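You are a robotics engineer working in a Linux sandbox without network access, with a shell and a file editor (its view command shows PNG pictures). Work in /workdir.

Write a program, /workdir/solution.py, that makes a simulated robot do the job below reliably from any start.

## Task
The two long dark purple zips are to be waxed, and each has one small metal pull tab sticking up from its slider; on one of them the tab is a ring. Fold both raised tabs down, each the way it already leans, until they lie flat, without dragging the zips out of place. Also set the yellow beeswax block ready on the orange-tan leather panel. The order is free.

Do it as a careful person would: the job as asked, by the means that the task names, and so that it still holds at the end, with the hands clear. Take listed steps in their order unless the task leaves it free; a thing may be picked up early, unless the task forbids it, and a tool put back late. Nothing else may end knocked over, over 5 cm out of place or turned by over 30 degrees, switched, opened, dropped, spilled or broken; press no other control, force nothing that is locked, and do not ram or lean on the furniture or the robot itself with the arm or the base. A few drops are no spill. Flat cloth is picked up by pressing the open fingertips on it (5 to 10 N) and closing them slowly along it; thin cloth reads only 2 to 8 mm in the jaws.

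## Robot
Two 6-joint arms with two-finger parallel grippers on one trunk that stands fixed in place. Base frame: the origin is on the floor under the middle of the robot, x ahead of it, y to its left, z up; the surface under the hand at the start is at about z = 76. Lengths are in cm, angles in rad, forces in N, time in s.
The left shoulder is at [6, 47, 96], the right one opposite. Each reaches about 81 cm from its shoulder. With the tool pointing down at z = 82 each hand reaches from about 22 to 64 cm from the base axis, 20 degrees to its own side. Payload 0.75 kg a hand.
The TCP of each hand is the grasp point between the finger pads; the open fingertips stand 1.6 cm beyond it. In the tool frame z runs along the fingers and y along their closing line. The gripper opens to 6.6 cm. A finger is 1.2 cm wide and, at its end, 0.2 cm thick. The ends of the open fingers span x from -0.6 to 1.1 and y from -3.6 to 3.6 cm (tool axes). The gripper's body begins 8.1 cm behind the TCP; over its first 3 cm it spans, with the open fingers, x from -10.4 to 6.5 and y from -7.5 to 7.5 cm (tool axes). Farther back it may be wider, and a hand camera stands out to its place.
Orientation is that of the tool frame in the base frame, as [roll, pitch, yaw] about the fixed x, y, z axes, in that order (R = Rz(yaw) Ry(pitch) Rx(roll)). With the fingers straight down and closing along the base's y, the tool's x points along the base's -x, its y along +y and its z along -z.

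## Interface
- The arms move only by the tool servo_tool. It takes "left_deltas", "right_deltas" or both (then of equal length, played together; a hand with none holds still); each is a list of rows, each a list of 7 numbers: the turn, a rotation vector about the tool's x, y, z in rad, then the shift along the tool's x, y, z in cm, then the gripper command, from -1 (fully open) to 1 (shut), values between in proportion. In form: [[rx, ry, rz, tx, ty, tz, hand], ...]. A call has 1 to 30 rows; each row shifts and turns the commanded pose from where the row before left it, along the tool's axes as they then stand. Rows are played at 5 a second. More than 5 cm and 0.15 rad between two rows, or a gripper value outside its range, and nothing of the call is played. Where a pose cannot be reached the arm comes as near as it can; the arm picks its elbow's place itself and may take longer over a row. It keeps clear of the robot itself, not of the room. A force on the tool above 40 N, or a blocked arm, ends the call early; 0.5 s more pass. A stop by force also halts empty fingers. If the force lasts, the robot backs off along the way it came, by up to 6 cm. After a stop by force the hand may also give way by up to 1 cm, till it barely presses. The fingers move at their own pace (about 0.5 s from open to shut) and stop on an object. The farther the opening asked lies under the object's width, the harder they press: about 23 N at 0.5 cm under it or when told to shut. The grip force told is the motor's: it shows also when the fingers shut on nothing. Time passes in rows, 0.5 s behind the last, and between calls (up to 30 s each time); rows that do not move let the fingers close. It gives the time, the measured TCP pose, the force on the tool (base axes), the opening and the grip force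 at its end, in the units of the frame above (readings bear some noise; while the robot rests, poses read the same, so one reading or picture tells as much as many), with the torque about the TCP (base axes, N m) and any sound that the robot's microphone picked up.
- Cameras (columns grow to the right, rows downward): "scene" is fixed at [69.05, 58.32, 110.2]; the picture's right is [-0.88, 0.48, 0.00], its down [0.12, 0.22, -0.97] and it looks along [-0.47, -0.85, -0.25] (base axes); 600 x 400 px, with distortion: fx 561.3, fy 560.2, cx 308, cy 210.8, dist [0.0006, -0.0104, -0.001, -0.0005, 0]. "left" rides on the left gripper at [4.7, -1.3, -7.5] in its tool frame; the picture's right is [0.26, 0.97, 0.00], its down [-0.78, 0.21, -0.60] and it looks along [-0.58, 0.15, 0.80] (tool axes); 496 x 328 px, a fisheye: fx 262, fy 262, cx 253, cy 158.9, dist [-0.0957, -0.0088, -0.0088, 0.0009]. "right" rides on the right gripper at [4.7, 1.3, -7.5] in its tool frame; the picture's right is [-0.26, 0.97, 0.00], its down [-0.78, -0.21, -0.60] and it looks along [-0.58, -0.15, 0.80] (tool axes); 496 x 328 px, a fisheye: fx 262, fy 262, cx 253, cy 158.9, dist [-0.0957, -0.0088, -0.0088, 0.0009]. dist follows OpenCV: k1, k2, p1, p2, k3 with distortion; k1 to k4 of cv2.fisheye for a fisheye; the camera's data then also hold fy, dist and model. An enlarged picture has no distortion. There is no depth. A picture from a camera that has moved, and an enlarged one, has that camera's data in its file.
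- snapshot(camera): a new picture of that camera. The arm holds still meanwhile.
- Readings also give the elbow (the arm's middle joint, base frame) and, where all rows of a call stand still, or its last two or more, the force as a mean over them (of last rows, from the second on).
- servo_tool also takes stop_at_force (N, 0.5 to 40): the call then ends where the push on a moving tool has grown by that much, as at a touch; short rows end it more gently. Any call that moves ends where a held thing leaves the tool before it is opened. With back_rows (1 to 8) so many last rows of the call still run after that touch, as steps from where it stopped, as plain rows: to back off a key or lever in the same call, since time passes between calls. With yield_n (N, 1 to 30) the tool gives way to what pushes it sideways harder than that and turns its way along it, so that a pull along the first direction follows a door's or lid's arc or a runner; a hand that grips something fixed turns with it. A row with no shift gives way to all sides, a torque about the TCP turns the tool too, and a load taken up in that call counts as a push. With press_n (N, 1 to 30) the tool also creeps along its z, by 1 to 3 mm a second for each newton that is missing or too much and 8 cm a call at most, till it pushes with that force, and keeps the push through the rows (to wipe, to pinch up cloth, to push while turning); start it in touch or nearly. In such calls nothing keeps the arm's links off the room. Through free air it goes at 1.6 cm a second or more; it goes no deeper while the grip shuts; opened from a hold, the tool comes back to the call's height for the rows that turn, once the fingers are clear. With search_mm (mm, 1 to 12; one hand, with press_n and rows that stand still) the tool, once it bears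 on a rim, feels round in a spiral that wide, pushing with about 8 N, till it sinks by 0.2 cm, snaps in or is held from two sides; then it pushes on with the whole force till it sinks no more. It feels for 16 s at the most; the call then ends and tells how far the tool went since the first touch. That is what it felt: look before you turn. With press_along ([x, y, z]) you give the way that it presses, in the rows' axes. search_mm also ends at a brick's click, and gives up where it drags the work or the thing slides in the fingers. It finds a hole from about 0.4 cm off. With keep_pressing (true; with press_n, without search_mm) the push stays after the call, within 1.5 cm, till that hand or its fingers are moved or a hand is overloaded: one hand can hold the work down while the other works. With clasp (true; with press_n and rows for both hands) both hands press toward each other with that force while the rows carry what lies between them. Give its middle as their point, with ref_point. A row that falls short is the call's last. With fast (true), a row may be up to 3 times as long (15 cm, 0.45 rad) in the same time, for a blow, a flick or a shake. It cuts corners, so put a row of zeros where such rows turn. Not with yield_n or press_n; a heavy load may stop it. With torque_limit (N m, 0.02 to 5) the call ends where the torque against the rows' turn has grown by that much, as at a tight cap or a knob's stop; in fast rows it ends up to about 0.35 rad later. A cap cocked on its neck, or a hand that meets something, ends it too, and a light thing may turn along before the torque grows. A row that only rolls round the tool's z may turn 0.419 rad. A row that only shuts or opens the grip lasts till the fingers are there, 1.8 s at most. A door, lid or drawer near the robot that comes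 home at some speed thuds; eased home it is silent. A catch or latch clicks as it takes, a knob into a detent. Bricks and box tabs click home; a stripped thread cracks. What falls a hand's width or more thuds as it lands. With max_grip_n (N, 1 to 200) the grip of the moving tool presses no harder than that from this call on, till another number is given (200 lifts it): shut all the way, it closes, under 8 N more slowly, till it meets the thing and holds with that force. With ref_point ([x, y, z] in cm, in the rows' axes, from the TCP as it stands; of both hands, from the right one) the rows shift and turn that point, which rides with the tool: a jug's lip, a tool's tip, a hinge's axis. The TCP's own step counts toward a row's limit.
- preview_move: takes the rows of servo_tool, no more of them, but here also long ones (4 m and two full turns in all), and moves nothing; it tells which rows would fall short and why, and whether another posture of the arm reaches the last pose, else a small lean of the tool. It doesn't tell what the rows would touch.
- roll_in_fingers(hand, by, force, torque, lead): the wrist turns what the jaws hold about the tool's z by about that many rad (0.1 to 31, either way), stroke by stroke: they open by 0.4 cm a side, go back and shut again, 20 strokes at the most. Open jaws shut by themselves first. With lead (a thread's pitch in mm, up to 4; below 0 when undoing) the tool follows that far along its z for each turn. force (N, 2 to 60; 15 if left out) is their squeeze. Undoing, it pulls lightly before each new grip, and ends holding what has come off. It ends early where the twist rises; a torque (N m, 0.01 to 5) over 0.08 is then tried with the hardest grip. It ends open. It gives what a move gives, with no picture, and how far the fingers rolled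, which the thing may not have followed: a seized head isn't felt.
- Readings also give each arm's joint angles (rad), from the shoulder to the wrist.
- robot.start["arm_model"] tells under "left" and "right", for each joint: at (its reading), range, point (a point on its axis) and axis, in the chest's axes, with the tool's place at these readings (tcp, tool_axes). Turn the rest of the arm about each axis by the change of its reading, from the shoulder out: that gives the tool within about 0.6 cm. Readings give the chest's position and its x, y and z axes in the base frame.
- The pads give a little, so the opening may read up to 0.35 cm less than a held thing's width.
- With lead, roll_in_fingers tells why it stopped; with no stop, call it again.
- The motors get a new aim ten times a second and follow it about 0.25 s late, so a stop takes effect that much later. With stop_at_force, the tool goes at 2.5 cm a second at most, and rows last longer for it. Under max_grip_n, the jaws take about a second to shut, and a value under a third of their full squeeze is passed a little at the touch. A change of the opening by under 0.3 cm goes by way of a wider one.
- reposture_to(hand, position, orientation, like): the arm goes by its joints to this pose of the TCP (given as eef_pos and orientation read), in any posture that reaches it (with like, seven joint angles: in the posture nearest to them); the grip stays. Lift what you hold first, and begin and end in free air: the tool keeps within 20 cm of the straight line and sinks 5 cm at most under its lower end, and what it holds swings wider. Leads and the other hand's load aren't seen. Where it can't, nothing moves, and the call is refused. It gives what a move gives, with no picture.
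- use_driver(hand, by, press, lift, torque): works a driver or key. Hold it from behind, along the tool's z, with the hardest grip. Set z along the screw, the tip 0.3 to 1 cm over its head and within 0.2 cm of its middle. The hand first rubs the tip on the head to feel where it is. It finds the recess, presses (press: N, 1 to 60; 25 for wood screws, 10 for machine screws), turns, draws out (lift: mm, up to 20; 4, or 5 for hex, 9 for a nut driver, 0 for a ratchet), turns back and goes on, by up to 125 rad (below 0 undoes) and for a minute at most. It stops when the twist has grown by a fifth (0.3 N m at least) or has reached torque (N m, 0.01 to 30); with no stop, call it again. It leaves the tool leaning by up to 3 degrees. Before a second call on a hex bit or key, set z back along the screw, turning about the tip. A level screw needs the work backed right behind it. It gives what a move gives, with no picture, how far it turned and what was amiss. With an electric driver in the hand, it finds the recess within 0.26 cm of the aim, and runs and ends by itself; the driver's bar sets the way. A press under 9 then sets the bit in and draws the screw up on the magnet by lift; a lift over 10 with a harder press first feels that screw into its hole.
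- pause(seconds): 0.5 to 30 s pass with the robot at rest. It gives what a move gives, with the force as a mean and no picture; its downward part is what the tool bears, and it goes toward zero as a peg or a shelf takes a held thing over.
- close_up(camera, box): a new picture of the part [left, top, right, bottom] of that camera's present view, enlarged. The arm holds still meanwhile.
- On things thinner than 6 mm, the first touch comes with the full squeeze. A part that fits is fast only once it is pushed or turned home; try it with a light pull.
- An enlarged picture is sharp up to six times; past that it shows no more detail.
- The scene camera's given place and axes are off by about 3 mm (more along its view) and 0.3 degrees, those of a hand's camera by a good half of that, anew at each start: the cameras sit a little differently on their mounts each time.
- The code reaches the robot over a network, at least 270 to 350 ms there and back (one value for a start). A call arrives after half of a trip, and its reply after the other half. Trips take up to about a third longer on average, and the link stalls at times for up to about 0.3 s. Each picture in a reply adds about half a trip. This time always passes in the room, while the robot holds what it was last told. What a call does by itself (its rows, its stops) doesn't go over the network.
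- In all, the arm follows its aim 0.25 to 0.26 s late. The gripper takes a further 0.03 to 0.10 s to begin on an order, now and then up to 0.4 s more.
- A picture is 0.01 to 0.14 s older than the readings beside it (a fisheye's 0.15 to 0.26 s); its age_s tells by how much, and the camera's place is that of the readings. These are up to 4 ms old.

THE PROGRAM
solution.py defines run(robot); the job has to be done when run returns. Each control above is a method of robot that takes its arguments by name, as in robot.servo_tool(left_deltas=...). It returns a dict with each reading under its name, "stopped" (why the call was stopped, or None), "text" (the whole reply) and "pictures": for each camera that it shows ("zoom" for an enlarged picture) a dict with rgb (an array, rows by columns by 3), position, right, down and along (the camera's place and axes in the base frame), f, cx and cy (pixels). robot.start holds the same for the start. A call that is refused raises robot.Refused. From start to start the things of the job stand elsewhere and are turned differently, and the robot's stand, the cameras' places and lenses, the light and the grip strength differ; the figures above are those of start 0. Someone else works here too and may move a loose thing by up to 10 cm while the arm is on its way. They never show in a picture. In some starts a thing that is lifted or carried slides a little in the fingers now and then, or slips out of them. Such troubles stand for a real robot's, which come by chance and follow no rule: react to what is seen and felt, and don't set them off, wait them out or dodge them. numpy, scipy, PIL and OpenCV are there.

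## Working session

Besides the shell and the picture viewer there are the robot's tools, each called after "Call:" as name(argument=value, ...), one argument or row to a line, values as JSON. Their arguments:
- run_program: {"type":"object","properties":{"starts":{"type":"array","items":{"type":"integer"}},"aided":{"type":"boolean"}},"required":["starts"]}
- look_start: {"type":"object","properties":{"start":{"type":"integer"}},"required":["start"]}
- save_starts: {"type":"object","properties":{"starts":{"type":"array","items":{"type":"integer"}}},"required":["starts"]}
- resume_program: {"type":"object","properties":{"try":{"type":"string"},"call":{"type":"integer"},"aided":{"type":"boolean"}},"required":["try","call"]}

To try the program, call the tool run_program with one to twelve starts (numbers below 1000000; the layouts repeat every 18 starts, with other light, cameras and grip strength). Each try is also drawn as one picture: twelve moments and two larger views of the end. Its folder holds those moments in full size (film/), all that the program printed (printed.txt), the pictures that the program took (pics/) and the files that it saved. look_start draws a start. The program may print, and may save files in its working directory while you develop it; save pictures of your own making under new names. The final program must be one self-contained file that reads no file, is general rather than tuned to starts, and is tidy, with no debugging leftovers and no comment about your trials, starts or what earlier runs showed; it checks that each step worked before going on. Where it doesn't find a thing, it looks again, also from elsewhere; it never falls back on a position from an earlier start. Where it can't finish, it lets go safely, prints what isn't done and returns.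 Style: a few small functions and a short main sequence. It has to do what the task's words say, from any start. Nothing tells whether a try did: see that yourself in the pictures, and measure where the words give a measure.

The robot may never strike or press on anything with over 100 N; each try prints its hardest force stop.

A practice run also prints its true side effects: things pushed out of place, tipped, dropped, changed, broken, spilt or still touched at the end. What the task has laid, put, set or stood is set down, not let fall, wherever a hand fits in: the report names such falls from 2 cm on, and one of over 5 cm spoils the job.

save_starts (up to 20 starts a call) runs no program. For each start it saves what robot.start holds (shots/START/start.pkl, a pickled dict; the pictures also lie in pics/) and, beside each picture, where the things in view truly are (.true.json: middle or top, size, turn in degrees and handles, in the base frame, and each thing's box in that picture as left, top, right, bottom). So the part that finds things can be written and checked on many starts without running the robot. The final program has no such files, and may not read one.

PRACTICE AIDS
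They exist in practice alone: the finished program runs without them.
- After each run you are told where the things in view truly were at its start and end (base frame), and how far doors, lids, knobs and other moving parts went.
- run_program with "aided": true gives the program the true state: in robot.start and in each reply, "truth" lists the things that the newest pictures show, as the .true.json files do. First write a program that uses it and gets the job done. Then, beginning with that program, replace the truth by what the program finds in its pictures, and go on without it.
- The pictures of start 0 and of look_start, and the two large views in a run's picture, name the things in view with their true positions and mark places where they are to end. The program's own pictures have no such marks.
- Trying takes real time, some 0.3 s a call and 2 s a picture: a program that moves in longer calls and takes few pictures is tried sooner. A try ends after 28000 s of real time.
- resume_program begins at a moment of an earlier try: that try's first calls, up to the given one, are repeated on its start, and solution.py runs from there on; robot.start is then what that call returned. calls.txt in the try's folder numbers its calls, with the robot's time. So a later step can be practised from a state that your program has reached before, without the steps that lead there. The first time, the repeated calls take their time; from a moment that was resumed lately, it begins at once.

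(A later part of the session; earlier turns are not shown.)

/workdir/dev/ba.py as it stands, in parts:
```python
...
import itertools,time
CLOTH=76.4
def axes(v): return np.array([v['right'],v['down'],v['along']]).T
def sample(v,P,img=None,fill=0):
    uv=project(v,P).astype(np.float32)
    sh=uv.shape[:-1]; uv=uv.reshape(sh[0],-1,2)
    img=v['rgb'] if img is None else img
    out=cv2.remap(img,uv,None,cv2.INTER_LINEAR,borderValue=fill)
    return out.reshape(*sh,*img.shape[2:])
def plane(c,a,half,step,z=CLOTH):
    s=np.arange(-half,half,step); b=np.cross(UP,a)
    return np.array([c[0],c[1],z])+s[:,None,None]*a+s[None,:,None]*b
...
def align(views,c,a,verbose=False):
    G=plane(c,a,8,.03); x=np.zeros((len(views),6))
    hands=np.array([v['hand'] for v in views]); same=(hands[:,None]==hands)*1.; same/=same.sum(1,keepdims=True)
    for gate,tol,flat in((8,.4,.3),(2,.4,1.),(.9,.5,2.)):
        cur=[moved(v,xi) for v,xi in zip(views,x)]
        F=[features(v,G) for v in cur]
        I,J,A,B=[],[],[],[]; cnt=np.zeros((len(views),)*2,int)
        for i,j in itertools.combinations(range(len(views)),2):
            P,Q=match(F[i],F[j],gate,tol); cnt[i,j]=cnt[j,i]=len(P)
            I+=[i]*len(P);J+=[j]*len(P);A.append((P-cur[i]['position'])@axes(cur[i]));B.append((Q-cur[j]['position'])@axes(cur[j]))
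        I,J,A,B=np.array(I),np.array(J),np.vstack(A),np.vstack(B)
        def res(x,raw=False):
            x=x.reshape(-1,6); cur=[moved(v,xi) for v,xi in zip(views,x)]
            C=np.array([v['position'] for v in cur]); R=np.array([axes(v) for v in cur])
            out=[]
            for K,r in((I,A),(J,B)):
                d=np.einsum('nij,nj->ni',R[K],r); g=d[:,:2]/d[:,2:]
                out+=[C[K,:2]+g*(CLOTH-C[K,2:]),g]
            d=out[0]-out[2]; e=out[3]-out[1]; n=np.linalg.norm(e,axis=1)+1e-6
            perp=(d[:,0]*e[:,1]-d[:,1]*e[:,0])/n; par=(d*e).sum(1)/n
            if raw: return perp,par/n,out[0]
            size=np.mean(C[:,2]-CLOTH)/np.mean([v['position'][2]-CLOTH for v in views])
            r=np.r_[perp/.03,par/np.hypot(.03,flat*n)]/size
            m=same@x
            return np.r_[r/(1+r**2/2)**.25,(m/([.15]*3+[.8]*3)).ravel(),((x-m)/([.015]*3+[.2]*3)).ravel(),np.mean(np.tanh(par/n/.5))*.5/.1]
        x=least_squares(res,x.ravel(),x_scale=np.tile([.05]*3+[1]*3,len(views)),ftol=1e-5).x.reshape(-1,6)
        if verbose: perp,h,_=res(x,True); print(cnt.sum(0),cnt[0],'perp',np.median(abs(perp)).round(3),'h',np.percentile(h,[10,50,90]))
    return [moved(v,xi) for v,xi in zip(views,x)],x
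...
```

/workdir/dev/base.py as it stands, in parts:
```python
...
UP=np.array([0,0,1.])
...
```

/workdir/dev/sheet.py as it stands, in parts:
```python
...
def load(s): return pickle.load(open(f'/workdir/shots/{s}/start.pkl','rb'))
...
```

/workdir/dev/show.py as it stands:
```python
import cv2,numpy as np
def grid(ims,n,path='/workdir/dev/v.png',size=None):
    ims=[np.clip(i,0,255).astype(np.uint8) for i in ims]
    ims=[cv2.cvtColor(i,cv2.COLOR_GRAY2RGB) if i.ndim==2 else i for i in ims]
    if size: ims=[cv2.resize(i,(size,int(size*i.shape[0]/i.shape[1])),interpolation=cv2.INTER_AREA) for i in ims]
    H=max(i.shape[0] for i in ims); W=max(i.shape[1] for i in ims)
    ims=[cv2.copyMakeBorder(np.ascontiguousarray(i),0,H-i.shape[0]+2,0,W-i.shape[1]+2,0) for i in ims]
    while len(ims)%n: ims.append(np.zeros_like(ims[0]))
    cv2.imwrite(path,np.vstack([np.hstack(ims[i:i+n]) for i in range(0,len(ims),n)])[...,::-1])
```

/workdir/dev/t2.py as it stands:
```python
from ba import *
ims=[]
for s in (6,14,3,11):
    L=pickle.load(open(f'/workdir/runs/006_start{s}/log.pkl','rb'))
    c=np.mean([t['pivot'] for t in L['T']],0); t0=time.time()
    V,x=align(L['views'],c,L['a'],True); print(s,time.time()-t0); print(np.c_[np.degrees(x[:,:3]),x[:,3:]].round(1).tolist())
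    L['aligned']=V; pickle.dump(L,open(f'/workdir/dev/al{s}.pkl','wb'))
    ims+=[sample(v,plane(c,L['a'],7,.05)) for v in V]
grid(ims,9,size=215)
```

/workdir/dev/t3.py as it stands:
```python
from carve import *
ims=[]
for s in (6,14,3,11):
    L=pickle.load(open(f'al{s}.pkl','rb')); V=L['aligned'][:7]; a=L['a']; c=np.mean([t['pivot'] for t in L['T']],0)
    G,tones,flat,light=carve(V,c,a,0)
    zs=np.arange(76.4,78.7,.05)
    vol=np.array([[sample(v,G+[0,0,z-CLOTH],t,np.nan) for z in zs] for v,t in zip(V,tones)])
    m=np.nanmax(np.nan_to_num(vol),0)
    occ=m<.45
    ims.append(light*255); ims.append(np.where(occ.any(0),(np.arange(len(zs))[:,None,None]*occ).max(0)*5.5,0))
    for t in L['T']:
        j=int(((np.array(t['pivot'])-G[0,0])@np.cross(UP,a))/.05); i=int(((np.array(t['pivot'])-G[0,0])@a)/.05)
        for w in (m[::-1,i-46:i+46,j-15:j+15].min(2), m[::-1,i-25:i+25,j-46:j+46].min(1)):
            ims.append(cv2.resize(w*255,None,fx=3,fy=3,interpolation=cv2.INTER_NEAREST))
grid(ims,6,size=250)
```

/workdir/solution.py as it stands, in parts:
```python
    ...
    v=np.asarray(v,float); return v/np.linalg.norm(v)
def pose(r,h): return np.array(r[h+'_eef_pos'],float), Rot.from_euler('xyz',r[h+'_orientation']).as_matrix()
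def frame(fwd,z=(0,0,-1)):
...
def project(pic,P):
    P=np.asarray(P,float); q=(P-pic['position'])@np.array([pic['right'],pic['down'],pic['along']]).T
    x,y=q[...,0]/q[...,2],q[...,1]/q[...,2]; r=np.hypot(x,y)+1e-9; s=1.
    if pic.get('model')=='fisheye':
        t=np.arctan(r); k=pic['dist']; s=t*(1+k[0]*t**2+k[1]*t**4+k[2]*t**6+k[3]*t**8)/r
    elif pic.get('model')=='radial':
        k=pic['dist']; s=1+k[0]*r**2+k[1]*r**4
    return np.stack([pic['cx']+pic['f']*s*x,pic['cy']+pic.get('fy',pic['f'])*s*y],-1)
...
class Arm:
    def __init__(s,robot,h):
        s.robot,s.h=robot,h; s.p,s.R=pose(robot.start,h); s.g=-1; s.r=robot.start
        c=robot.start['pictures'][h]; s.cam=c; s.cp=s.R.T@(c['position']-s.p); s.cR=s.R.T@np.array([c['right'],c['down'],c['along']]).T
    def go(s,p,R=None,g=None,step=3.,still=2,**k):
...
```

View /workdir/dev/v.png

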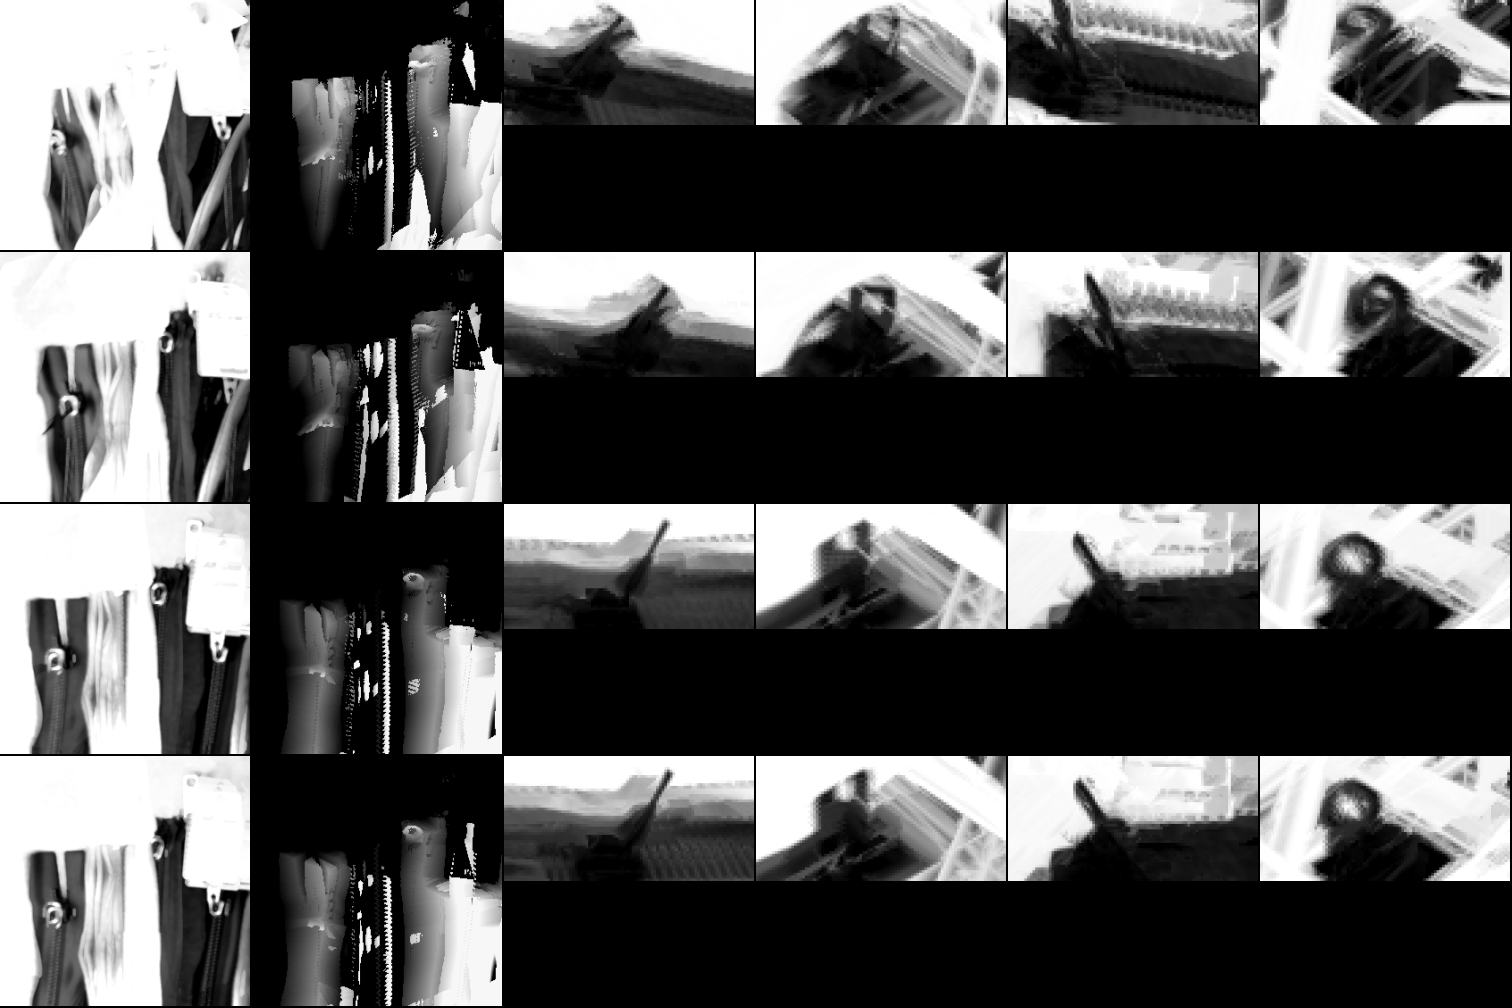

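```bash
cd /workdir/dev; python3 - <<'E'
s=open('ba.py').read()
i=s.index("            out=[]\n"); j=s.index("        x=least_squares")
s=s[:i]+'''            u,w=np.einsum('nij,nj->ni',R[I],A),np.einsum('nij,nj->ni',R[J],B)
            n=np.cross(u,w); sin=np.linalg.norm(n,axis=1); n/=sin[:,None]; base=C[J]-C[I]
            miss=(base*n).sum(1)/np.sqrt((np.cross(base,u)**2+np.cross(base,w)**2).sum(1))*sin
            height=C[I,2]+u[:,2]*(np.cross(base,w)*n).sum(1)/sin-CLOTH
            if raw: return miss,height,0
            m=same@x
            r=miss/.001
            return np.r_[r/(1+r**2/2)**.35,np.tanh(height/.6)*.6/.2*np.sqrt(flat/len(r)),(m/([.15]*3+[.8]*3)).ravel(),((x-m)/([.015]*3+[.2]*3)).ravel()]
'''+s[j:]
s=s.replace("I,J,A,B=np.array(I),np.array(J),np.vstack(A),np.vstack(B)","I,J,A,B=np.array(I),np.array(J),np.vstack(A),np.vstack(B); A/=np.linalg.norm(A,axis=1)[:,None]; B/=np.linalg.norm(B,axis=1)[:,None]")
s=s.replace("((8,.4,.3),(2,.4,1.),(.9,.5,2.))","((8,.4,300),(2,.4,10),(.9,.5,10))").replace(".round(3),'h'",".round(4),'h'")
open('ba.py','w').write(s)
E
python3 t2.py; python3 t3.py
```

```text
[288 327 218 304 251 223 360 294 245] [  0 164  62  11   0   0  16  14  21] perp 0.0003 h [-0.31  0.06  0.15]
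[529 613 499 397 336 317 457 401 373] [  0 247 117  26  18  12  26  31  52] perp 0.0004 h [-0.37  0.09  0.21]
[761 835 680 536 442 400 582 486 478] [  0 363 195  37  16  17  37  33  63] perp 0.0004 h [-0.34  0.07  0.23]
6 13.541016101837158
[[3.7, 3.1, -6.4, 0.3, -0.2, -0.3], [2.7, 3.2, -6.7, 0.1, -0.2, -0.3], [2.7, 4.2, -6.6, 0.2, -0.1, -0.5], [-2.7, 1.2, 3.8, -0.1, -0.0, -0.3], [-1.6, 0.3, 4.4, -0.1, 0.1, -0.2], [-0.8, 0.2, 4.5, -0.1, 0.1, -0.2], [-2.2, 0.4, 4.1, -0.2, 0.2, -0.2], [-2.6, 0.8, 3.9, -0.1, 0.1, -0.0], [-2.0, 0.6, 4.3, -0.1, 0.0, -0.2]]
[584 557 670 846 636 585 672 508 688] [  0 150 111  79  42  41  54  41  66] perp 0.0002 h [-0.21  0.02  0.08]
[718 623 774 980 752 712 696 540 747] [  0 162 146  97  49  59  64  55  86] perp 0.0003 h [-0.41  0.06  0.1 ]
[ 817  749  872 1088  876  837  820  659  888] [  0 189 156 103  62  62  85  73  87] perp 0.0003 h [-0.41  0.07  0.11]
14 11.170194864273071
[[0.1, 0.4, -0.3, 0.1, 0.3, 0.1], [0.1, 0.2, -0.6, 0.1, 0.3, 0.1], [0.4, 0.1, -0.6, 0.2, 0.3, -0.0], [-1.2, -0.8, -0.1, -0.0, 0.0, 0.1], [-1.3, -0.9, -0.1, -0.1, -0.1, 0.1], [-1.4, -0.7, -0.2, -0.1, -0.2, 0.0], [-1.3, -0.7, -0.2, -0.1, -0.2, 0.1], [-1.2, -0.6, -0.2, -0.1, -0.2, 0.1], [-1.5, -0.7, -0.2, -0.1, -0.2, 0.1]]
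[679 567 650 620 563 670 964 522 581] [  0 151 133  63  51  73 100  64  44] perp 0.0002 h [-0.18  0.02  0.07]
[868 827 914 736 699 800 995 525 730] [  0 210 170  84  80  96  97  53  78] perp 0.0003 h [-0.3   0.05  0.1 ]
[ 945  874  988  844  874  988 1150  662  779] [  0 233 158  90 100 110 111  74  69] perp 0.0003 h [-0.34  0.07  0.13]
3 13.345128059387207
[[-0.8, 0.2, 0.9, -0.2, -0.8, -0.1], [-0.8, 0.1, 0.8, -0.3, -0.8, -0.2], [-1.1, -0.2, 0.8, -0.2, -0.8, -0.3], [1.0, 2.3, 1.1, 0.1, 0.3, -0.3], [1.3, 2.0, 1.3, 0.0, 0.3, -0.3], [1.8, 1.7, 1.4, 0.1, 0.4, -0.4], [1.4, 1.7, 0.8, 0.1, 0.5, -0.2], [1.2, 1.9, 0.8, 0.2, 0.5, -0.3], [1.5, 1.6, 1.1, 0.2, 0.4, -0.3]]
[515 494 533 685 676 533 584 347 369] [  0 141 104  69  68  39  58  19  17] perp 0.0002 h [-0.18  0.02  0.08]
[668 639 677 735 767 659 630 360 465] [  0 192 131  77  86  62  55  22  43] perp 0.0003 h [-0.35  0.07  0.1 ]
[817 747 815 884 878 796 839 480 594] [  0 205 166  95 100  80  87  42  42] perp 0.0003 h [-0.37  0.08  0.12]
11 13.533657789230347
[[-1.3, -2.7, 3.8, -0.3, -0.4, 0.4], [-1.1, -2.5, 4.3, -0.4, -0.3, 0.4], [-0.5, -2.5, 4.5, -0.5, -0.1, 0.2], [2.0, 1.1, 0.1, 0.0, 0.0, -0.3], [2.0, 1.0, -0.0, 0.0, 0.1, -0.4], [2.1, 0.7, -0.0, 0.2, 0.2, -0.5], [1.7, 0.7, 0.3, 0.2, 0.2, -0.4], [1.2, 1.0, 0.1, 0.3, 0.2, -0.5], [3.3, 0.9, 0.2, 0.3, 0.0, -0.4]]
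```

View /workdir/dev/v.png

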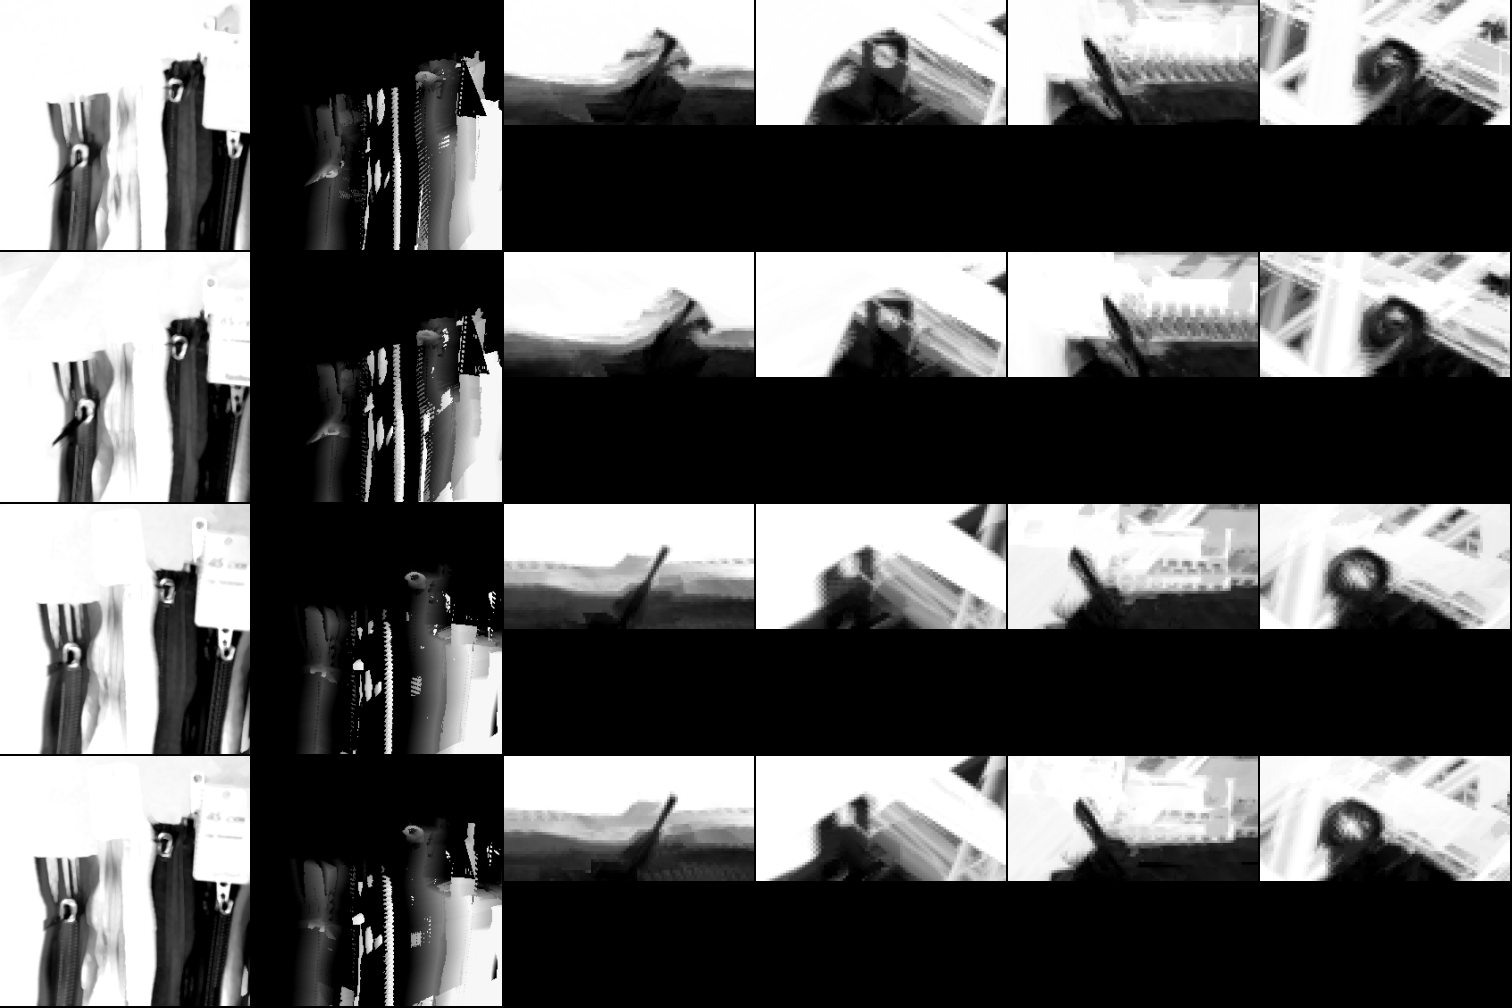

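```bash
cd /workdir/dev; sed -i 's/^CLOTH=76.4/CLOTH=76.5/' ba.py; python3 t2.py >/dev/null; cat > det.py <<'E'
from ba import *
HINGE=76.5
def evidence(V,c,a,step=.06):
    G=plane(c,a,6.5,step)[:,::2]; zs=np.arange(.3,2.,step)
    P=G+(zs+HINGE-CLOTH)[:,None,None,None]*UP
    thin=[];tones=[]
    for v in V:
        g=cv2.GaussianBlur(v['rgb'].astype(np.float32).mean(2),(0,0),1.)
        g=g/np.float32(np.nanpercentile(sample(v,G,g,np.nan),80))
        t=np.nan_to_num(sample(v,P,g,np.nan),nan=.2); tones.append(t)
        l=np.sqrt(t)
        thin.append(ndi.grey_closing(l,size=(1,int(1.3/step),1))-l)
    thin=np.array(thin); tones=np.sort(tones,0)
    E=np.minimum(thin,.4).mean(0)*np.clip((.6-tones[-2])/.25,0,1)
    return G,zs,E
def plates(G,zs,E,step=.06):
    best=[];angs=np.r_[np.arange(25,81,5),np.arange(100,156,5)]
    for th in np.radians(angs):
        r=np.arange(.8,1.85,step)
        S=np.mean([np.roll(E[np.abs(zs-x*np.sin(th)).argmin()],-int(round(x*np.cos(th)/step)),0) for x in r],0)
        best.append(ndi.gaussian_filter(S,(.7,2.5)))
    best=np.array(best); M=best.max(0); out=[]; M0=M.copy()
    for k in range(4):
        i,j=np.unravel_index(M.argmax(),M.shape); th=angs[best[:,i,j].argmax()]
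        other=best[(angs>90)!=(th>90)][:,max(0,i-30):i+30,max(0,j-6):j+6].max()
        out.append((G[i,j],th,M[i,j],other)); M[np.linalg.norm(G-G[i,j],axis=2)<2.5]=0
    return out,M0
if __name__=='__main__':
  ims=[]
  for s in (6,14,3,11,2,5,13,16,17,7):
    L=pickle.load(open(f'al{s}.pkl','rb')); V=L['aligned'][:7 if len(L['aligned'])>7 else 5]; a=L['a']; c=np.mean([t['pivot'] for t in L['T']],0)
    t0=time.time(); G,zs,E=evidence(V,c,a); out,M=plates(G,zs,E); print(s,round(time.time()-t0,1),end=' ')
    for p,th,sc,o in out:
        d=min(((p-t['pivot']) for t in L['T']),key=np.linalg.norm); print('| %.2f %.2f'%(d@a,d@L['b']),th,'%.3f %.3f'%(sc,o),end=' ')
    print()
    ims.append(cv2.resize(M*1500,(217,217)))
  grid(ims,5)
E
python3 det.py
```

```text
6 0.5 | -0.33 0.03 55 0.143 0.103 | -0.07 0.17 120 0.128 0.083 | 2.07 -0.69 155 0.082 0.091 | -2.47 0.89 25 0.078 0.038 
14 0.5 | 0.21 0.15 55 0.129 0.103 | 0.41 0.29 125 0.126 0.072 | -2.05 0.77 25 0.058 0.043 | 1.73 2.57 25 0.051 0.043 
3 0.5 | -0.03 -0.42 130 0.106 0.073 | -0.37 -0.46 55 0.102 0.071 | 2.25 3.78 25 0.055 0.044 | 3.51 1.26 155 0.045 0.033 
11 0.6 | 0.09 -0.54 130 0.115 0.073 | -0.25 -0.58 55 0.114 0.068 | 1.83 3.78 25 0.056 0.037 | 4.35 3.78 155 0.049 0.048 
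2 0.4 | 0.17 -0.07 130 0.183 0.104 | -0.27 -0.33 60 0.162 0.145 | 4.35 -2.01 80 0.158 0.009 | -4.15 -7.39 100 0.152 0.095 
5 0.5 | -0.07 0.38 55 0.136 0.105 | 4.25 0.14 75 0.114 0.041 | -1.35 1.02 25 0.110 0.088 | 4.19 -3.22 75 0.108 0.000 
13 0.4 | -0.19 -0.46 60 0.173 0.106 | 0.81 0.30 155 0.119 0.077 | -1.71 0.18 25 0.118 0.107 | 1.71 3.78 50 0.107 0.077 
16 0.4 | 0.29 -0.19 130 0.181 0.074 | -0.03 -0.57 60 0.152 0.131 | 4.29 -2.97 80 0.111 0.001 | -2.11 0.53 25 0.106 0.107 
17 0.5 | 0.47 -0.10 60 0.158 0.119 | 0.63 -0.06 140 0.122 0.084 | 4.07 6.02 80 0.091 0.077 | -4.41 0.66 100 0.090 0.000 
7 0.4 | 0.23 0.17 130 0.181 0.100 | -0.15 -0.09 60 0.156 0.137 | -2.17 0.89 25 0.137 0.131 | 2.25 -0.81 155 0.109 0.107 
```

View /workdir/dev/v.png

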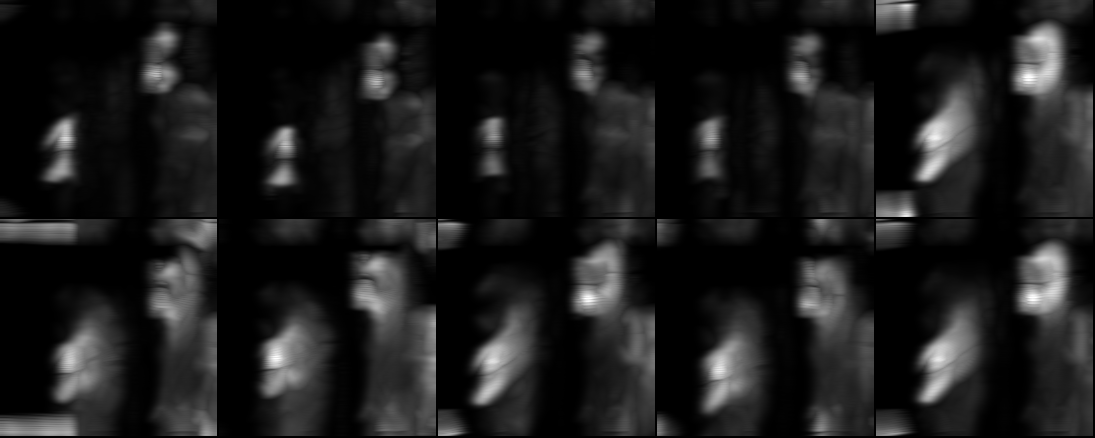

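```bash
cd /workdir/dev; cat > det.py <<'E'
from ba import *
HINGE=76.5
def evidence(V,c,a,step=.06,mode=0):
    G=plane(c,a,6.5,step)[:,::2]; zs=np.arange(.3,2.,step)
    P=G+(zs+HINGE-CLOTH)[:,None,None,None]*UP
    thin=[];tones=[]
    for v in V:
        g=cv2.GaussianBlur(v['rgb'].astype(np.float32).mean(2),(0,0),1.)
        g=g/np.float32(np.nanpercentile(sample(v,G,g,np.nan),80))
        t=np.nan_to_num(sample(v,P,g,np.nan),nan=.2); tones.append(t)
        l=np.sqrt(t)
        thin.append(ndi.grey_closing(l,size=(1,int(1.3/step),1))-l)
    thin=np.minimum(np.array(thin),.4); tones=np.sort(tones,0); left=np.array([v['hand']=='left' for v in V])
    if mode==0: E=thin.mean(0)
    if mode==1: E=np.sqrt(thin[left].mean(0)*thin[~left].mean(0))
    if mode==2: E=np.sqrt(thin).mean(0)**2
    if mode==3: E=np.exp(np.log(thin+.02).mean(0))-.02
    return G,zs,E*np.clip((.6-tones[-2])/.25,0,1)
def plates(G,zs,E,step=.06,ridge=0):
    best=[];angs=np.r_[np.arange(25,81,2.5),np.arange(100,156,2.5)]
    for th in np.radians(angs):
        r=np.arange(.6,1.85,step)
        S=np.mean([np.roll(E[np.abs(zs-x*np.sin(th)).argmin()],-int(round(x*np.cos(th)/step)),0) for x in r],0)
        best.append(ndi.gaussian_filter(S,(.7,2.5))-ridge*ndi.gaussian_filter(S,(6,2.5)))
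    best=np.array(best); M=best.max(0); out=[]; M0=M.copy()
    for k in range(3):
        i,j=np.unravel_index(M.argmax(),M.shape); th=angs[best[:,i,j].argmax()]
        other=best[(angs>90)!=(th>90)][:,max(0,i-30):i+30,max(0,j-6):j+6].max()
        out.append((G[i,j],th,M[i,j],other)); M[np.linalg.norm(G-G[i,j],axis=2)<3]=0
    return out,M0
if __name__=='__main__':
 for mode,ridge in ((0,1),(1,0),(1,1),(2,1),(3,0),(3,1)):
  print(mode,ridge)
  for s in (6,14,3,11):
    L=pickle.load(open(f'al{s}.pkl','rb')); V=L['aligned'][:7]; a=L['a']; c=np.mean([t['pivot'] for t in L['T']],0)
    G,zs,E=evidence(V,c,a,mode=mode); out,M=plates(G,zs,E,ridge=ridge); print('  ',s,end=' ')
    for p,th,sc,o in sorted(out[:2],key=lambda o:o[1])+out[2:]:
        d=min(((p-t['pivot']) for t in L['T']),key=np.linalg.norm); print('| %.2f %.2f'%(d@a,d@L['b']),th,'%.3f %.3f'%(sc,o),end=' ')
    print()
E
python3 det.py
```

```text
0 1
   6 | -0.15 0.15 60.0 0.087 0.038 | -0.07 0.17 120.0 0.091 0.029 | -4.45 2.93 100.0 0.015 0.004 
   14 | 0.39 0.15 60.0 0.074 0.033 | 0.23 0.29 117.5 0.088 0.035 | -4.45 2.69 100.0 0.018 0.002 
   3 | -0.19 -0.58 60.0 0.078 0.034 | -0.15 -0.42 127.5 0.070 0.030 | -4.41 2.10 100.0 0.020 0.000 
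   11 | -0.19 -0.58 57.5 0.076 0.033 | -0.09 -0.54 125.0 0.071 0.028 | -4.41 1.02 100.0 0.018 0.000 
1 0
   6 | -0.15 0.15 60.0 0.135 0.070 | -0.07 0.29 120.0 0.106 0.074 | 1.61 2.81 25.0 0.042 0.039 
   14 | 0.15 0.15 52.5 0.119 0.061 | 0.41 0.29 125.0 0.108 0.069 | 3.95 2.69 155.0 0.042 0.038 
   3 | -0.19 -0.46 60.0 0.100 0.051 | -0.15 -0.30 127.5 0.083 0.062 | 3.45 1.38 155.0 0.039 0.037 
   11 | -0.19 -0.58 57.5 0.099 0.046 | -0.09 -0.42 125.0 0.083 0.064 | 1.65 2.10 30.0 0.038 0.033 
1 1
   6 | -0.15 0.15 60.0 0.087 0.033 | -0.07 0.29 120.0 0.077 0.026 | -4.39 2.93 100.0 0.013 0.004 
   14 | 0.21 0.15 55.0 0.073 0.031 | 0.23 0.41 117.5 0.077 0.030 | -4.45 2.69 100.0 0.014 0.002 
   3 | -0.19 -0.46 60.0 0.071 0.029 | -0.21 -0.30 125.0 0.056 0.031 | -4.47 2.10 100.0 0.014 0.000 
   11 | -0.19 -0.58 57.5 0.066 0.024 | -0.09 -0.42 125.0 0.054 0.030 | 1.65 2.10 30.0 0.012 0.008 
2 1
   6 | -0.15 0.15 60.0 0.082 0.032 | -0.07 0.17 120.0 0.076 0.024 | 1.85 2.57 62.5 0.010 0.009 
   14 | 0.21 0.15 55.0 0.068 0.027 | 0.23 0.29 117.5 0.074 0.028 | 2.09 2.69 47.5 0.011 0.010 
   3 | -0.19 -0.46 60.0 0.067 0.027 | -0.21 -0.30 125.0 0.057 0.026 | 3.09 3.78 127.5 0.011 0.007 
   11 | -0.19 -0.58 57.5 0.065 0.024 | -0.09 -0.42 125.0 0.056 0.026 | -4.41 1.14 100.0 0.009 0.000 
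3 0
   6 | -0.15 0.15 60.0 0.119 0.062 | -0.07 0.17 120.0 0.093 0.060 | 3.59 2.45 155.0 0.032 0.027 
   14 | 0.15 0.15 52.5 0.103 0.057 | 0.41 0.29 125.0 0.090 0.054 | 3.95 2.57 155.0 0.029 0.026 
   3 | -0.19 -0.46 60.0 0.083 0.040 | -0.21 -0.30 125.0 0.072 0.044 | 3.33 3.66 135.0 0.028 0.028 
   11 | -0.19 -0.58 57.5 0.085 0.038 | -0.09 -0.42 125.0 0.074 0.045 | 3.51 1.38 155.0 0.027 0.027 
3 1
   6 | -0.15 0.15 60.0 0.077 0.029 | -0.07 0.17 120.0 0.068 0.021 | -4.45 3.05 100.0 0.009 0.002 
   14 | 0.21 0.15 55.0 0.063 0.024 | 0.23 0.29 117.5 0.066 0.023 | -4.45 2.69 100.0 0.010 0.001 
   3 | -0.19 -0.46 60.0 0.060 0.023 | -0.21 -0.30 125.0 0.050 0.023 | -4.47 2.10 100.0 0.012 0.000 
   11 | -0.19 -0.58 57.5 0.058 0.020 | -0.09 -0.42 125.0 0.049 0.024 | -4.41 1.86 100.0 0.010 0.000 
```

```bash
cd /workdir; cat > dev/core.py <<'E'
import itertools

import cv2
import numpy as np
from scipy import ndimage as ndi
from scipy.optimize import least_squares
from scipy.spatial.transform import Rotation

UP = np.array([0.0, 0.0, 1.0])
TABLE = 76.0                    # height of the work surface
ZIP_TOP = TABLE + 0.5           # height of the zips' teeth, labels and tab hinges
TIP = 1.6                       # from the TCP to the fingertips
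WRIST = 20.0                    # from the TCP back to the wrist
WRIST_REACH = 58.0              # from the shoulder to the wrist, the elbow still a little bent
TRAVEL = 92.0                   # TCP height that clears everything on the table
OPEN, SHUT = -1.0, 1.0


class Trouble(Exception):
    """A step that could not be done."""


# ---------------------------------------------------------------- geometry

def unit(v):
    return v / np.linalg.norm(v, axis=-1, keepdims=True)


def level(v):
    return np.array([v[0], v[1], 0.0])


def turn(rotvec):
    return Rotation.from_rotvec(rotvec).as_matrix()


def tool_frame(z, ahead):
    """Tool axes with the fingers along z and the hand camera looking towards `ahead`."""
    x = -unit(ahead - z * (ahead @ z))
    return np.column_stack([x, np.cross(z, x), z])


def axes(view):
    return np.column_stack([view["right"], view["down"], view["along"]])


def project(view, points):
    q = (points - view["position"]) @ axes(view)
    xy = q[..., :2] / np.maximum(q[..., 2:], 1e-3)
    if "dist" in view:
        r, k = np.linalg.norm(xy, axis=-1, keepdims=True) + 1e-9, view["dist"]
        if view["model"] == "fisheye":
            t = np.arctan(r)
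            xy = xy * t / r * np.polyval([*k[::-1], 1.0], t * t)
        else:
            xy = xy * np.polyval([k[1], k[0], 1.0], np.minimum(r * r, 1.0))
    return xy * [view["f"], view.get("fy", view["f"])] + [view["cx"], view["cy"]]


def sample(view, image, points):
    """What the image shows at a grid of points in space; NaN outside the picture."""
    uv = project(view, points).astype(np.float32).reshape(len(points), -1, 2)
    out = cv2.remap(image.astype(np.float32), uv, None, cv2.INTER_LINEAR, borderValue=[np.nan] * 4)
    return out.reshape(points.shape[:-1] + image.shape[2:])


def level_grid(centre, along, half, step, z):
    """A level square of points: rows follow `along`, columns go to its left."""
    s = np.arange(-half, half, step)
    return level(centre) + z * UP + s[:, None, None] * along + s[:, None] * np.cross(UP, along)


# ---------------------------------------------------------------- arms

class Arm:
    """One arm. Poses are true ones: the readings put right by `error` (rotation vector, shift)."""

    def __init__(self, robot, hand):
        self.robot, self.hand, self.reply = robot, hand, robot.start
        self.shoulder = np.add(robot.start["chest position"], robot.start["arm_model"][hand]["point"][1])
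        self.error, self.grip = np.zeros(6), OPEN
        self.aim = self.read()
        self.start_view, self.start_pose = robot.start["pictures"][hand], self.read()

    def read(self):
        angles = self.reply[self.hand + "_orientation"]
        return np.array(self.reply[self.hand + "_eef_pos"]), Rotation.from_euler("xyz", angles).as_matrix()

    def pose(self):
        p, R = self.read()
        return p + self.error[3:], turn(self.error[:3]) @ R

    def tip(self):
        p, R = self.pose()
        return p + TIP * R[:, 2]

    def distance(self, point):
        return np.linalg.norm(level(point - self.shoulder))

    def upright(self, point):
        """The steepest direction of the fingers with which the TCP reaches the point."""
        out = unit(level(point - self.shoulder))
        for tilt in np.radians(np.arange(46)):
            z = out * np.sin(tilt) - UP * np.cos(tilt)
            if np.linalg.norm(point - WRIST * z - self.shoulder) < WRIST_REACH:
                return z
        raise Trouble("a place is out of reach")

    def play(self, p, R, step=3.0, rest=0, **options):
        """Carry the commanded pose (as the motors read it) straight to p, R."""
        p0, R0 = self.aim
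        spin = Rotation.from_matrix(R0.T @ R).as_rotvec()
        n = int(max(np.linalg.norm(p - p0) / step, np.linalg.norm(spin) / 0.12)) + 1
        rows = [[*spin / n, *(R0 @ turn(spin * i / n)).T @ (p - p0) / n, self.grip] for i in range(n)]
        rows = np.array(rows + [[0.0] * 6 + [self.grip]] * rest).tolist()
        for i in range(0, len(rows), 30):
            self.reply = self.robot.servo_tool(**{self.hand + "_deltas": rows[i:i + 30]}, **options)
            if self.reply["stopped"]:
                break
        lost = self.reply["stopped"] or np.linalg.norm(self.read()[0] - p) > 4.0
        self.aim = self.read() if lost else (p, R)
        return not lost

    def move(self, p, R, **options):
        return self.play(p - self.error[3:], turn(-self.error[:3]) @ R, **options)

    def nudge(self, shift, **options):
        return self.play(self.aim[0] + shift, self.aim[1], **options)

    def come_down(self, p, R, over=3.0):
        """Arrive from above, so that joint friction does not leave the tool too low."""
        self.move(p + over * UP, R)
        self.move(p, R, rest=2)

    def rise(self):
        self.nudge(UP * max(TRAVEL - self.pose()[0][2], 0.0))

    def park(self):
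        self.rise()
        self.move(self.shoulder + [22.0, -0.28 * self.shoulder[1], 8.0], tool_frame(-UP, np.array([1.0, 0, 0])))

    def look(self, point, half):
        """An enlarged picture of the hand camera round the point."""
        (p0, R0), (p, R) = self.start_pose, self.pose()
        u, v = project(self.start_view, p0 + R0 @ R.T @ (point - p))
        rows, cols = self.start_view["rgb"].shape[:2]
        u, v = int(np.clip(u, half, cols - half)), int(np.clip(v, half, rows - half))
        self.reply = dict(self.reply, **self.robot.close_up(camera=self.hand, box=[u - half, v - half, u + half, v + half]))
        return dict(self.reply["pictures"]["zoom"], hand=self.hand, tcp=self.read()[0])


# ---------------------------------------------------------------- true camera poses

def corrected(view, error):
    R, tcp = turn(error[:3]), view["tcp"]
    return dict(view, position=tcp + R @ (view["position"] - tcp) + error[3:],
                **{k: R @ view[k] for k in ("right", "down", "along")})


def features(view, grid):
    """Upright SIFT features of the view laid flat on the grid: their places and descriptors."""
    flat = sample(view, view["rgb"].mean(2), grid)
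    inside = ndi.binary_erosion(np.isfinite(flat), iterations=4).astype(np.uint8)
    grey = (255 * (np.nan_to_num(flat) / 255) ** 0.7).astype(np.uint8)
    sift = cv2.SIFT_create(contrastThreshold=0.015)
    keys = list({k.pt: k for k in sift.detect(grey, inside)}.values())
    if len(keys) < 10:
        raise Trouble("a picture of the zips shows too little")
    for k in keys:
        k.angle = 0
    keys, descriptors = sift.compute(grey, keys)
    places = grid[0, 0] + np.array([k.pt for k in keys]) @ [grid[0, 1] - grid[0, 0], grid[1, 0] - grid[0, 0]]
    return places, np.sqrt(descriptors / descriptors.sum(1, keepdims=True))


def matches(first, second, gate):
    """Places, in two flattened views, of the same features; at most `gate` apart."""
    cost = np.sqrt(np.maximum(2 - 2 * first[1] @ second[1].T, 0))
    cost[np.linalg.norm(first[0][:, None] - second[0], axis=2) > gate] = 2
    j, (best, runner_up) = cost.argmin(1), np.sort(cost, 1)[:, :2].T
    good = (best < np.minimum(0.6, 0.85 * runner_up)) & (cost.argmin(0)[j] == np.arange(len(j)))
    p, q = first[0][good], second[0][j[good]]
    if len(p) >= 8:
        fits = cv2.estimateAffine2D(p[:, :2].copy(), q[:, :2].copy(), ransacReprojThreshold=0.45)[1].ravel() > 0
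        if fits.sum() >= 8:
            return p[fits], q[fits]
    return p[:0], q[:0]


def misfit(errors, views, i, j, rays_i, rays_j, flatness):
    """How far matched rays miss each other, leave the zips' level, and stray from the readings."""
    errors = errors.reshape(-1, 6)
    moved = [corrected(v, e) for v, e in zip(views, errors)]
    places, frames = np.array([v["position"] for v in moved]), np.array([axes(v) for v in moved])
    u, w = np.einsum("nij,nj->ni", frames[i], rays_i), np.einsum("nij,nj->ni", frames[j], rays_j)
    normal, base = np.cross(u, w), places[j] - places[i]
    bu, bw = np.cross(base, u), np.cross(base, w)
    miss = (base * normal).sum(1) / np.sqrt((bu ** 2 + bw ** 2).sum(1)) / 0.001
    height = places[i, 2] + u[:, 2] * (bw * normal).sum(1) / (normal ** 2).sum(1) - ZIP_TOP
    hands = np.array([v["hand"] for v in views])
    shared = np.array([errors[hands == h].mean(0) for h in hands])
    return np.r_[miss / (1 + miss ** 2 / 2) ** 0.35, 3 * np.tanh(height / 0.6) * np.sqrt(flatness / len(i)),
                 (shared / np.repeat([0.15, 0.8], 3)).ravel(), ((errors - shared) / np.repeat([0.015, 0.2], 3)).ravel()]


def align(views, centre, along):
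    """The error of each view's pose, found by making all views of the zips agree."""
    grid, errors = level_grid(centre, along, 8.0, 0.03, ZIP_TOP), np.zeros((len(views), 6))
    for gate, flatness in ((8.0, 300), (2.0, 10), (0.9, 10)):
        moved = [corrected(v, e) for v, e in zip(views, errors)]
        found = [features(v, grid) for v in moved]
        pairs = [(i, j, (p - moved[i]["position"]) @ axes(moved[i]), (q - moved[j]["position"]) @ axes(moved[j]))
                 for i, j in itertools.combinations(range(len(views)), 2)
                 for p, q in zip(*matches(found[i], found[j], gate))]
        if len(pairs) < 100:
            raise Trouble("the pictures of the zips do not fit together")
        i, j, rays_i, rays_j = map(np.array, zip(*pairs))
        errors = least_squares(misfit, errors.ravel(), x_scale=np.tile(np.repeat([0.05, 1.0], 3), len(views)), ftol=1e-4,
                               args=(views, i, j, unit(rays_i), unit(rays_j), flatness)).x.reshape(-1, 6)
    return errors


# ---------------------------------------------------------------- pull tabs

def thin_dark(views, grid, heights, step):
    """For points over the grid: how well all views show something dark there that is thin along the zips."""
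    points = grid + heights[:, None, None, None] * UP
    tones = []
    for view in views:
        grey = ndi.gaussian_filter(view["rgb"].mean(2), 1.0)
        light = np.nanpercentile(sample(view, grey, grid), 80)
        tones.append(np.nan_to_num(sample(view, grey, points) / light, nan=0.2))
    root = np.sqrt(tones)
    groove = np.minimum(ndi.grey_closing(root, size=(1, 1, int(1.3 / step), 1)) - root, 0.4)
    return np.sqrt(groove).mean(0) ** 2 * np.clip((0.6 - np.sort(tones, 0)[-2]) / 0.25, 0, 1)


def raised_tabs(views, centre, along, least=0.025):
    """Leaning plates over the zips, the clearest first: (hinge, level direction of the lean)."""
    step = 0.06
    grid, heights = level_grid(centre, along, 6.5, step, ZIP_TOP)[:, ::2], np.arange(0.2, 2.0, step)
    volume = thin_dark(views, grid, heights, step)
    angles = np.radians(np.r_[20:81:2.5, 100:161:2.5])
    scores = np.array([np.mean([np.roll(volume[np.abs(heights - r * np.sin(t)).argmin()], -round(r * np.cos(t) / step), 0)
                                for r in np.arange(0.6, 1.85, step)], 0) for t in angles])
    scores = ndi.gaussian_filter(scores, (0, 0.7, 2.5)) - ndi.gaussian_filter(scores, (0, 6, 2.5))
    tabs = []
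    while scores.max() > least and len(tabs) < 4:
        k, i, j = np.unravel_index(scores.argmax(), scores.shape)
        tabs.append((grid[i, j], along * np.sign(np.cos(angles[k])), np.degrees(angles[k]), scores.max()))
        scores[:, np.linalg.norm(grid - grid[i, j], axis=2) < 3.0] = 0
    return tabs


def side_views(arm, centre, along, distance):
    """Three low pictures of the zips' ends from the arm's own side, and one from above."""
    side = np.cross(UP, along)
    side *= np.sign(side[1] * arm.shoulder[1])
    spots = [level(centre) + distance * (side * np.cos(t) - along * np.sin(t)) + (TABLE + 6) * UP
             for t in np.radians(np.arange(-30, 36, 5))]
    spots = [p for p in spots if p[0] > 24 and arm.distance(p) < 69]
    if len(spots) < 3:
        raise Trouble("the zips' ends are out of reach")
    views = []
    for p in (spots[0], spots[len(spots) // 2], spots[-1]):
        arm.come_down(p, tool_frame(arm.upright(p), centre - p), over=3.0 if views else TRAVEL - p[2])
        views.append(arm.look(centre, 80))
    p = level(centre) + side + (TABLE + 13) * UP
    p -= unit(level(p - arm.shoulder)) * max(arm.distance(p) - 67, 0)
    arm.come_down(p, tool_frame(arm.upright(p), -side))
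    views.append(arm.look(centre, 100))
    arm.park()
    return views


def survey(arms, centre, along, distance=15.0):
    """Look at the zips' ends from both sides, learn the arms' errors, and find the raised tabs."""
    views = [view for arm in arms for view in side_views(arm, centre, along, distance)]
    errors = align(views, centre, along)
    for arm in arms:
        arm.error = [e for v, e in zip(views, errors) if v["hand"] == arm.hand][-1]
    LOG.append(dict(views=views, errors=errors, centre=centre, along=along))
    return raised_tabs([corrected(v, e) for v, e in zip(views, errors)], centre, along)


def glide(arm, goal, way, note=None):
    """Bring the fingertips to the goal along a line, in short steps that make up for joint friction."""
    lag = 0.0
    for _ in range(60):
        rest = goal - arm.tip()
        ahead = rest @ way
        if note: note()
        if ahead < 0.08 or (lag > 1.2 and ahead < 0.8):
            return
        stride = min(ahead + 0.05, 0.3 if ahead < 3 else 0.5)
        arm.nudge(stride * way + 0.7 * (rest - ahead * way))
        lag = max(0.0, lag + stride - 2 * (ahead - (goal - arm.tip()) @ way))


def press(arm, force):
    arm.nudge(np.zeros(3), rest=9, press_n=force, press_along=(-UP @ arm.aim[1]).tolist())


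def fold(arm, hinge, lean, note=None):
    """Push the tab over with the shut fingertips, slanting down the way it leans, and press it flat."""
    goal, way = hinge + 1.15 * lean + 0.15 * UP, unit(0.7 * lean - UP)
    side = np.cross(UP, lean)
    R = tool_frame(arm.upright(goal + 3 * UP + 1.5 * unit(level(goal - arm.shoulder))), -side * np.sign(side[1] * arm.shoulder[1]))
    start = goal - 7.0 * way - TIP * R[:, 2]
    arm.grip = SHUT
    arm.come_down(start, R, over=TRAVEL - start[2])
    glide(arm, goal, way, note)
    press(arm, 3)
    note()
    arm.aim = arm.read()
    arm.nudge(6 * UP)
    note()
    arm.grip = OPEN
E
cat dev/core.py > solution.py; cat >> solution.py <<'E'
LOG=[]
import pickle
np.set_printoptions(precision=2, suppress=True, linewidth=160)
def run(robot):
    T={tuple(t['pivot']):t for t in robot.start['truth'] if t['name']=='zip pull' and t['now']>30}
    T=sorted(T.values(),key=lambda t:t['centre'][2])
    b=unit(level(-np.array(T[0]['axis']))); a=np.cross(b,UP); c=np.mean([t['pivot'] for t in T],0)
    arms=[Arm(robot,'right'),Arm(robot,'left')]
    for arm in arms: arm.park()
    tabs=survey(arms,c,a); print(tabs)
    out=open('trace.txt','w')
    for hinge,lean,*_ in tabs[:2]:
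        arm=min(arms,key=lambda m:m.distance(hinge))
        def note():
            d=arm.tip()-hinge
            tr=[(t['now'],t['pivot']) for t in arm.reply.get('truth',[]) if t['name']=='zip pull' and np.linalg.norm(np.array(t['pivot'])-hinge)<1.8]
            print(arm.hand,np.array([d@lean,d@np.cross(UP,lean),d[2]]),arm.aim[0]-arm.read()[0],arm.reply[arm.hand+'_force'],tr,arm.reply['stopped'],file=out)
        fold(arm,hinge,lean,note)
        arm.park()
    out.close()
    print(survey(arms,c,a))
    pickle.dump(dict(T=T,log=LOG),open('log.pkl','wb'))
E
```

```text
(no output)
```

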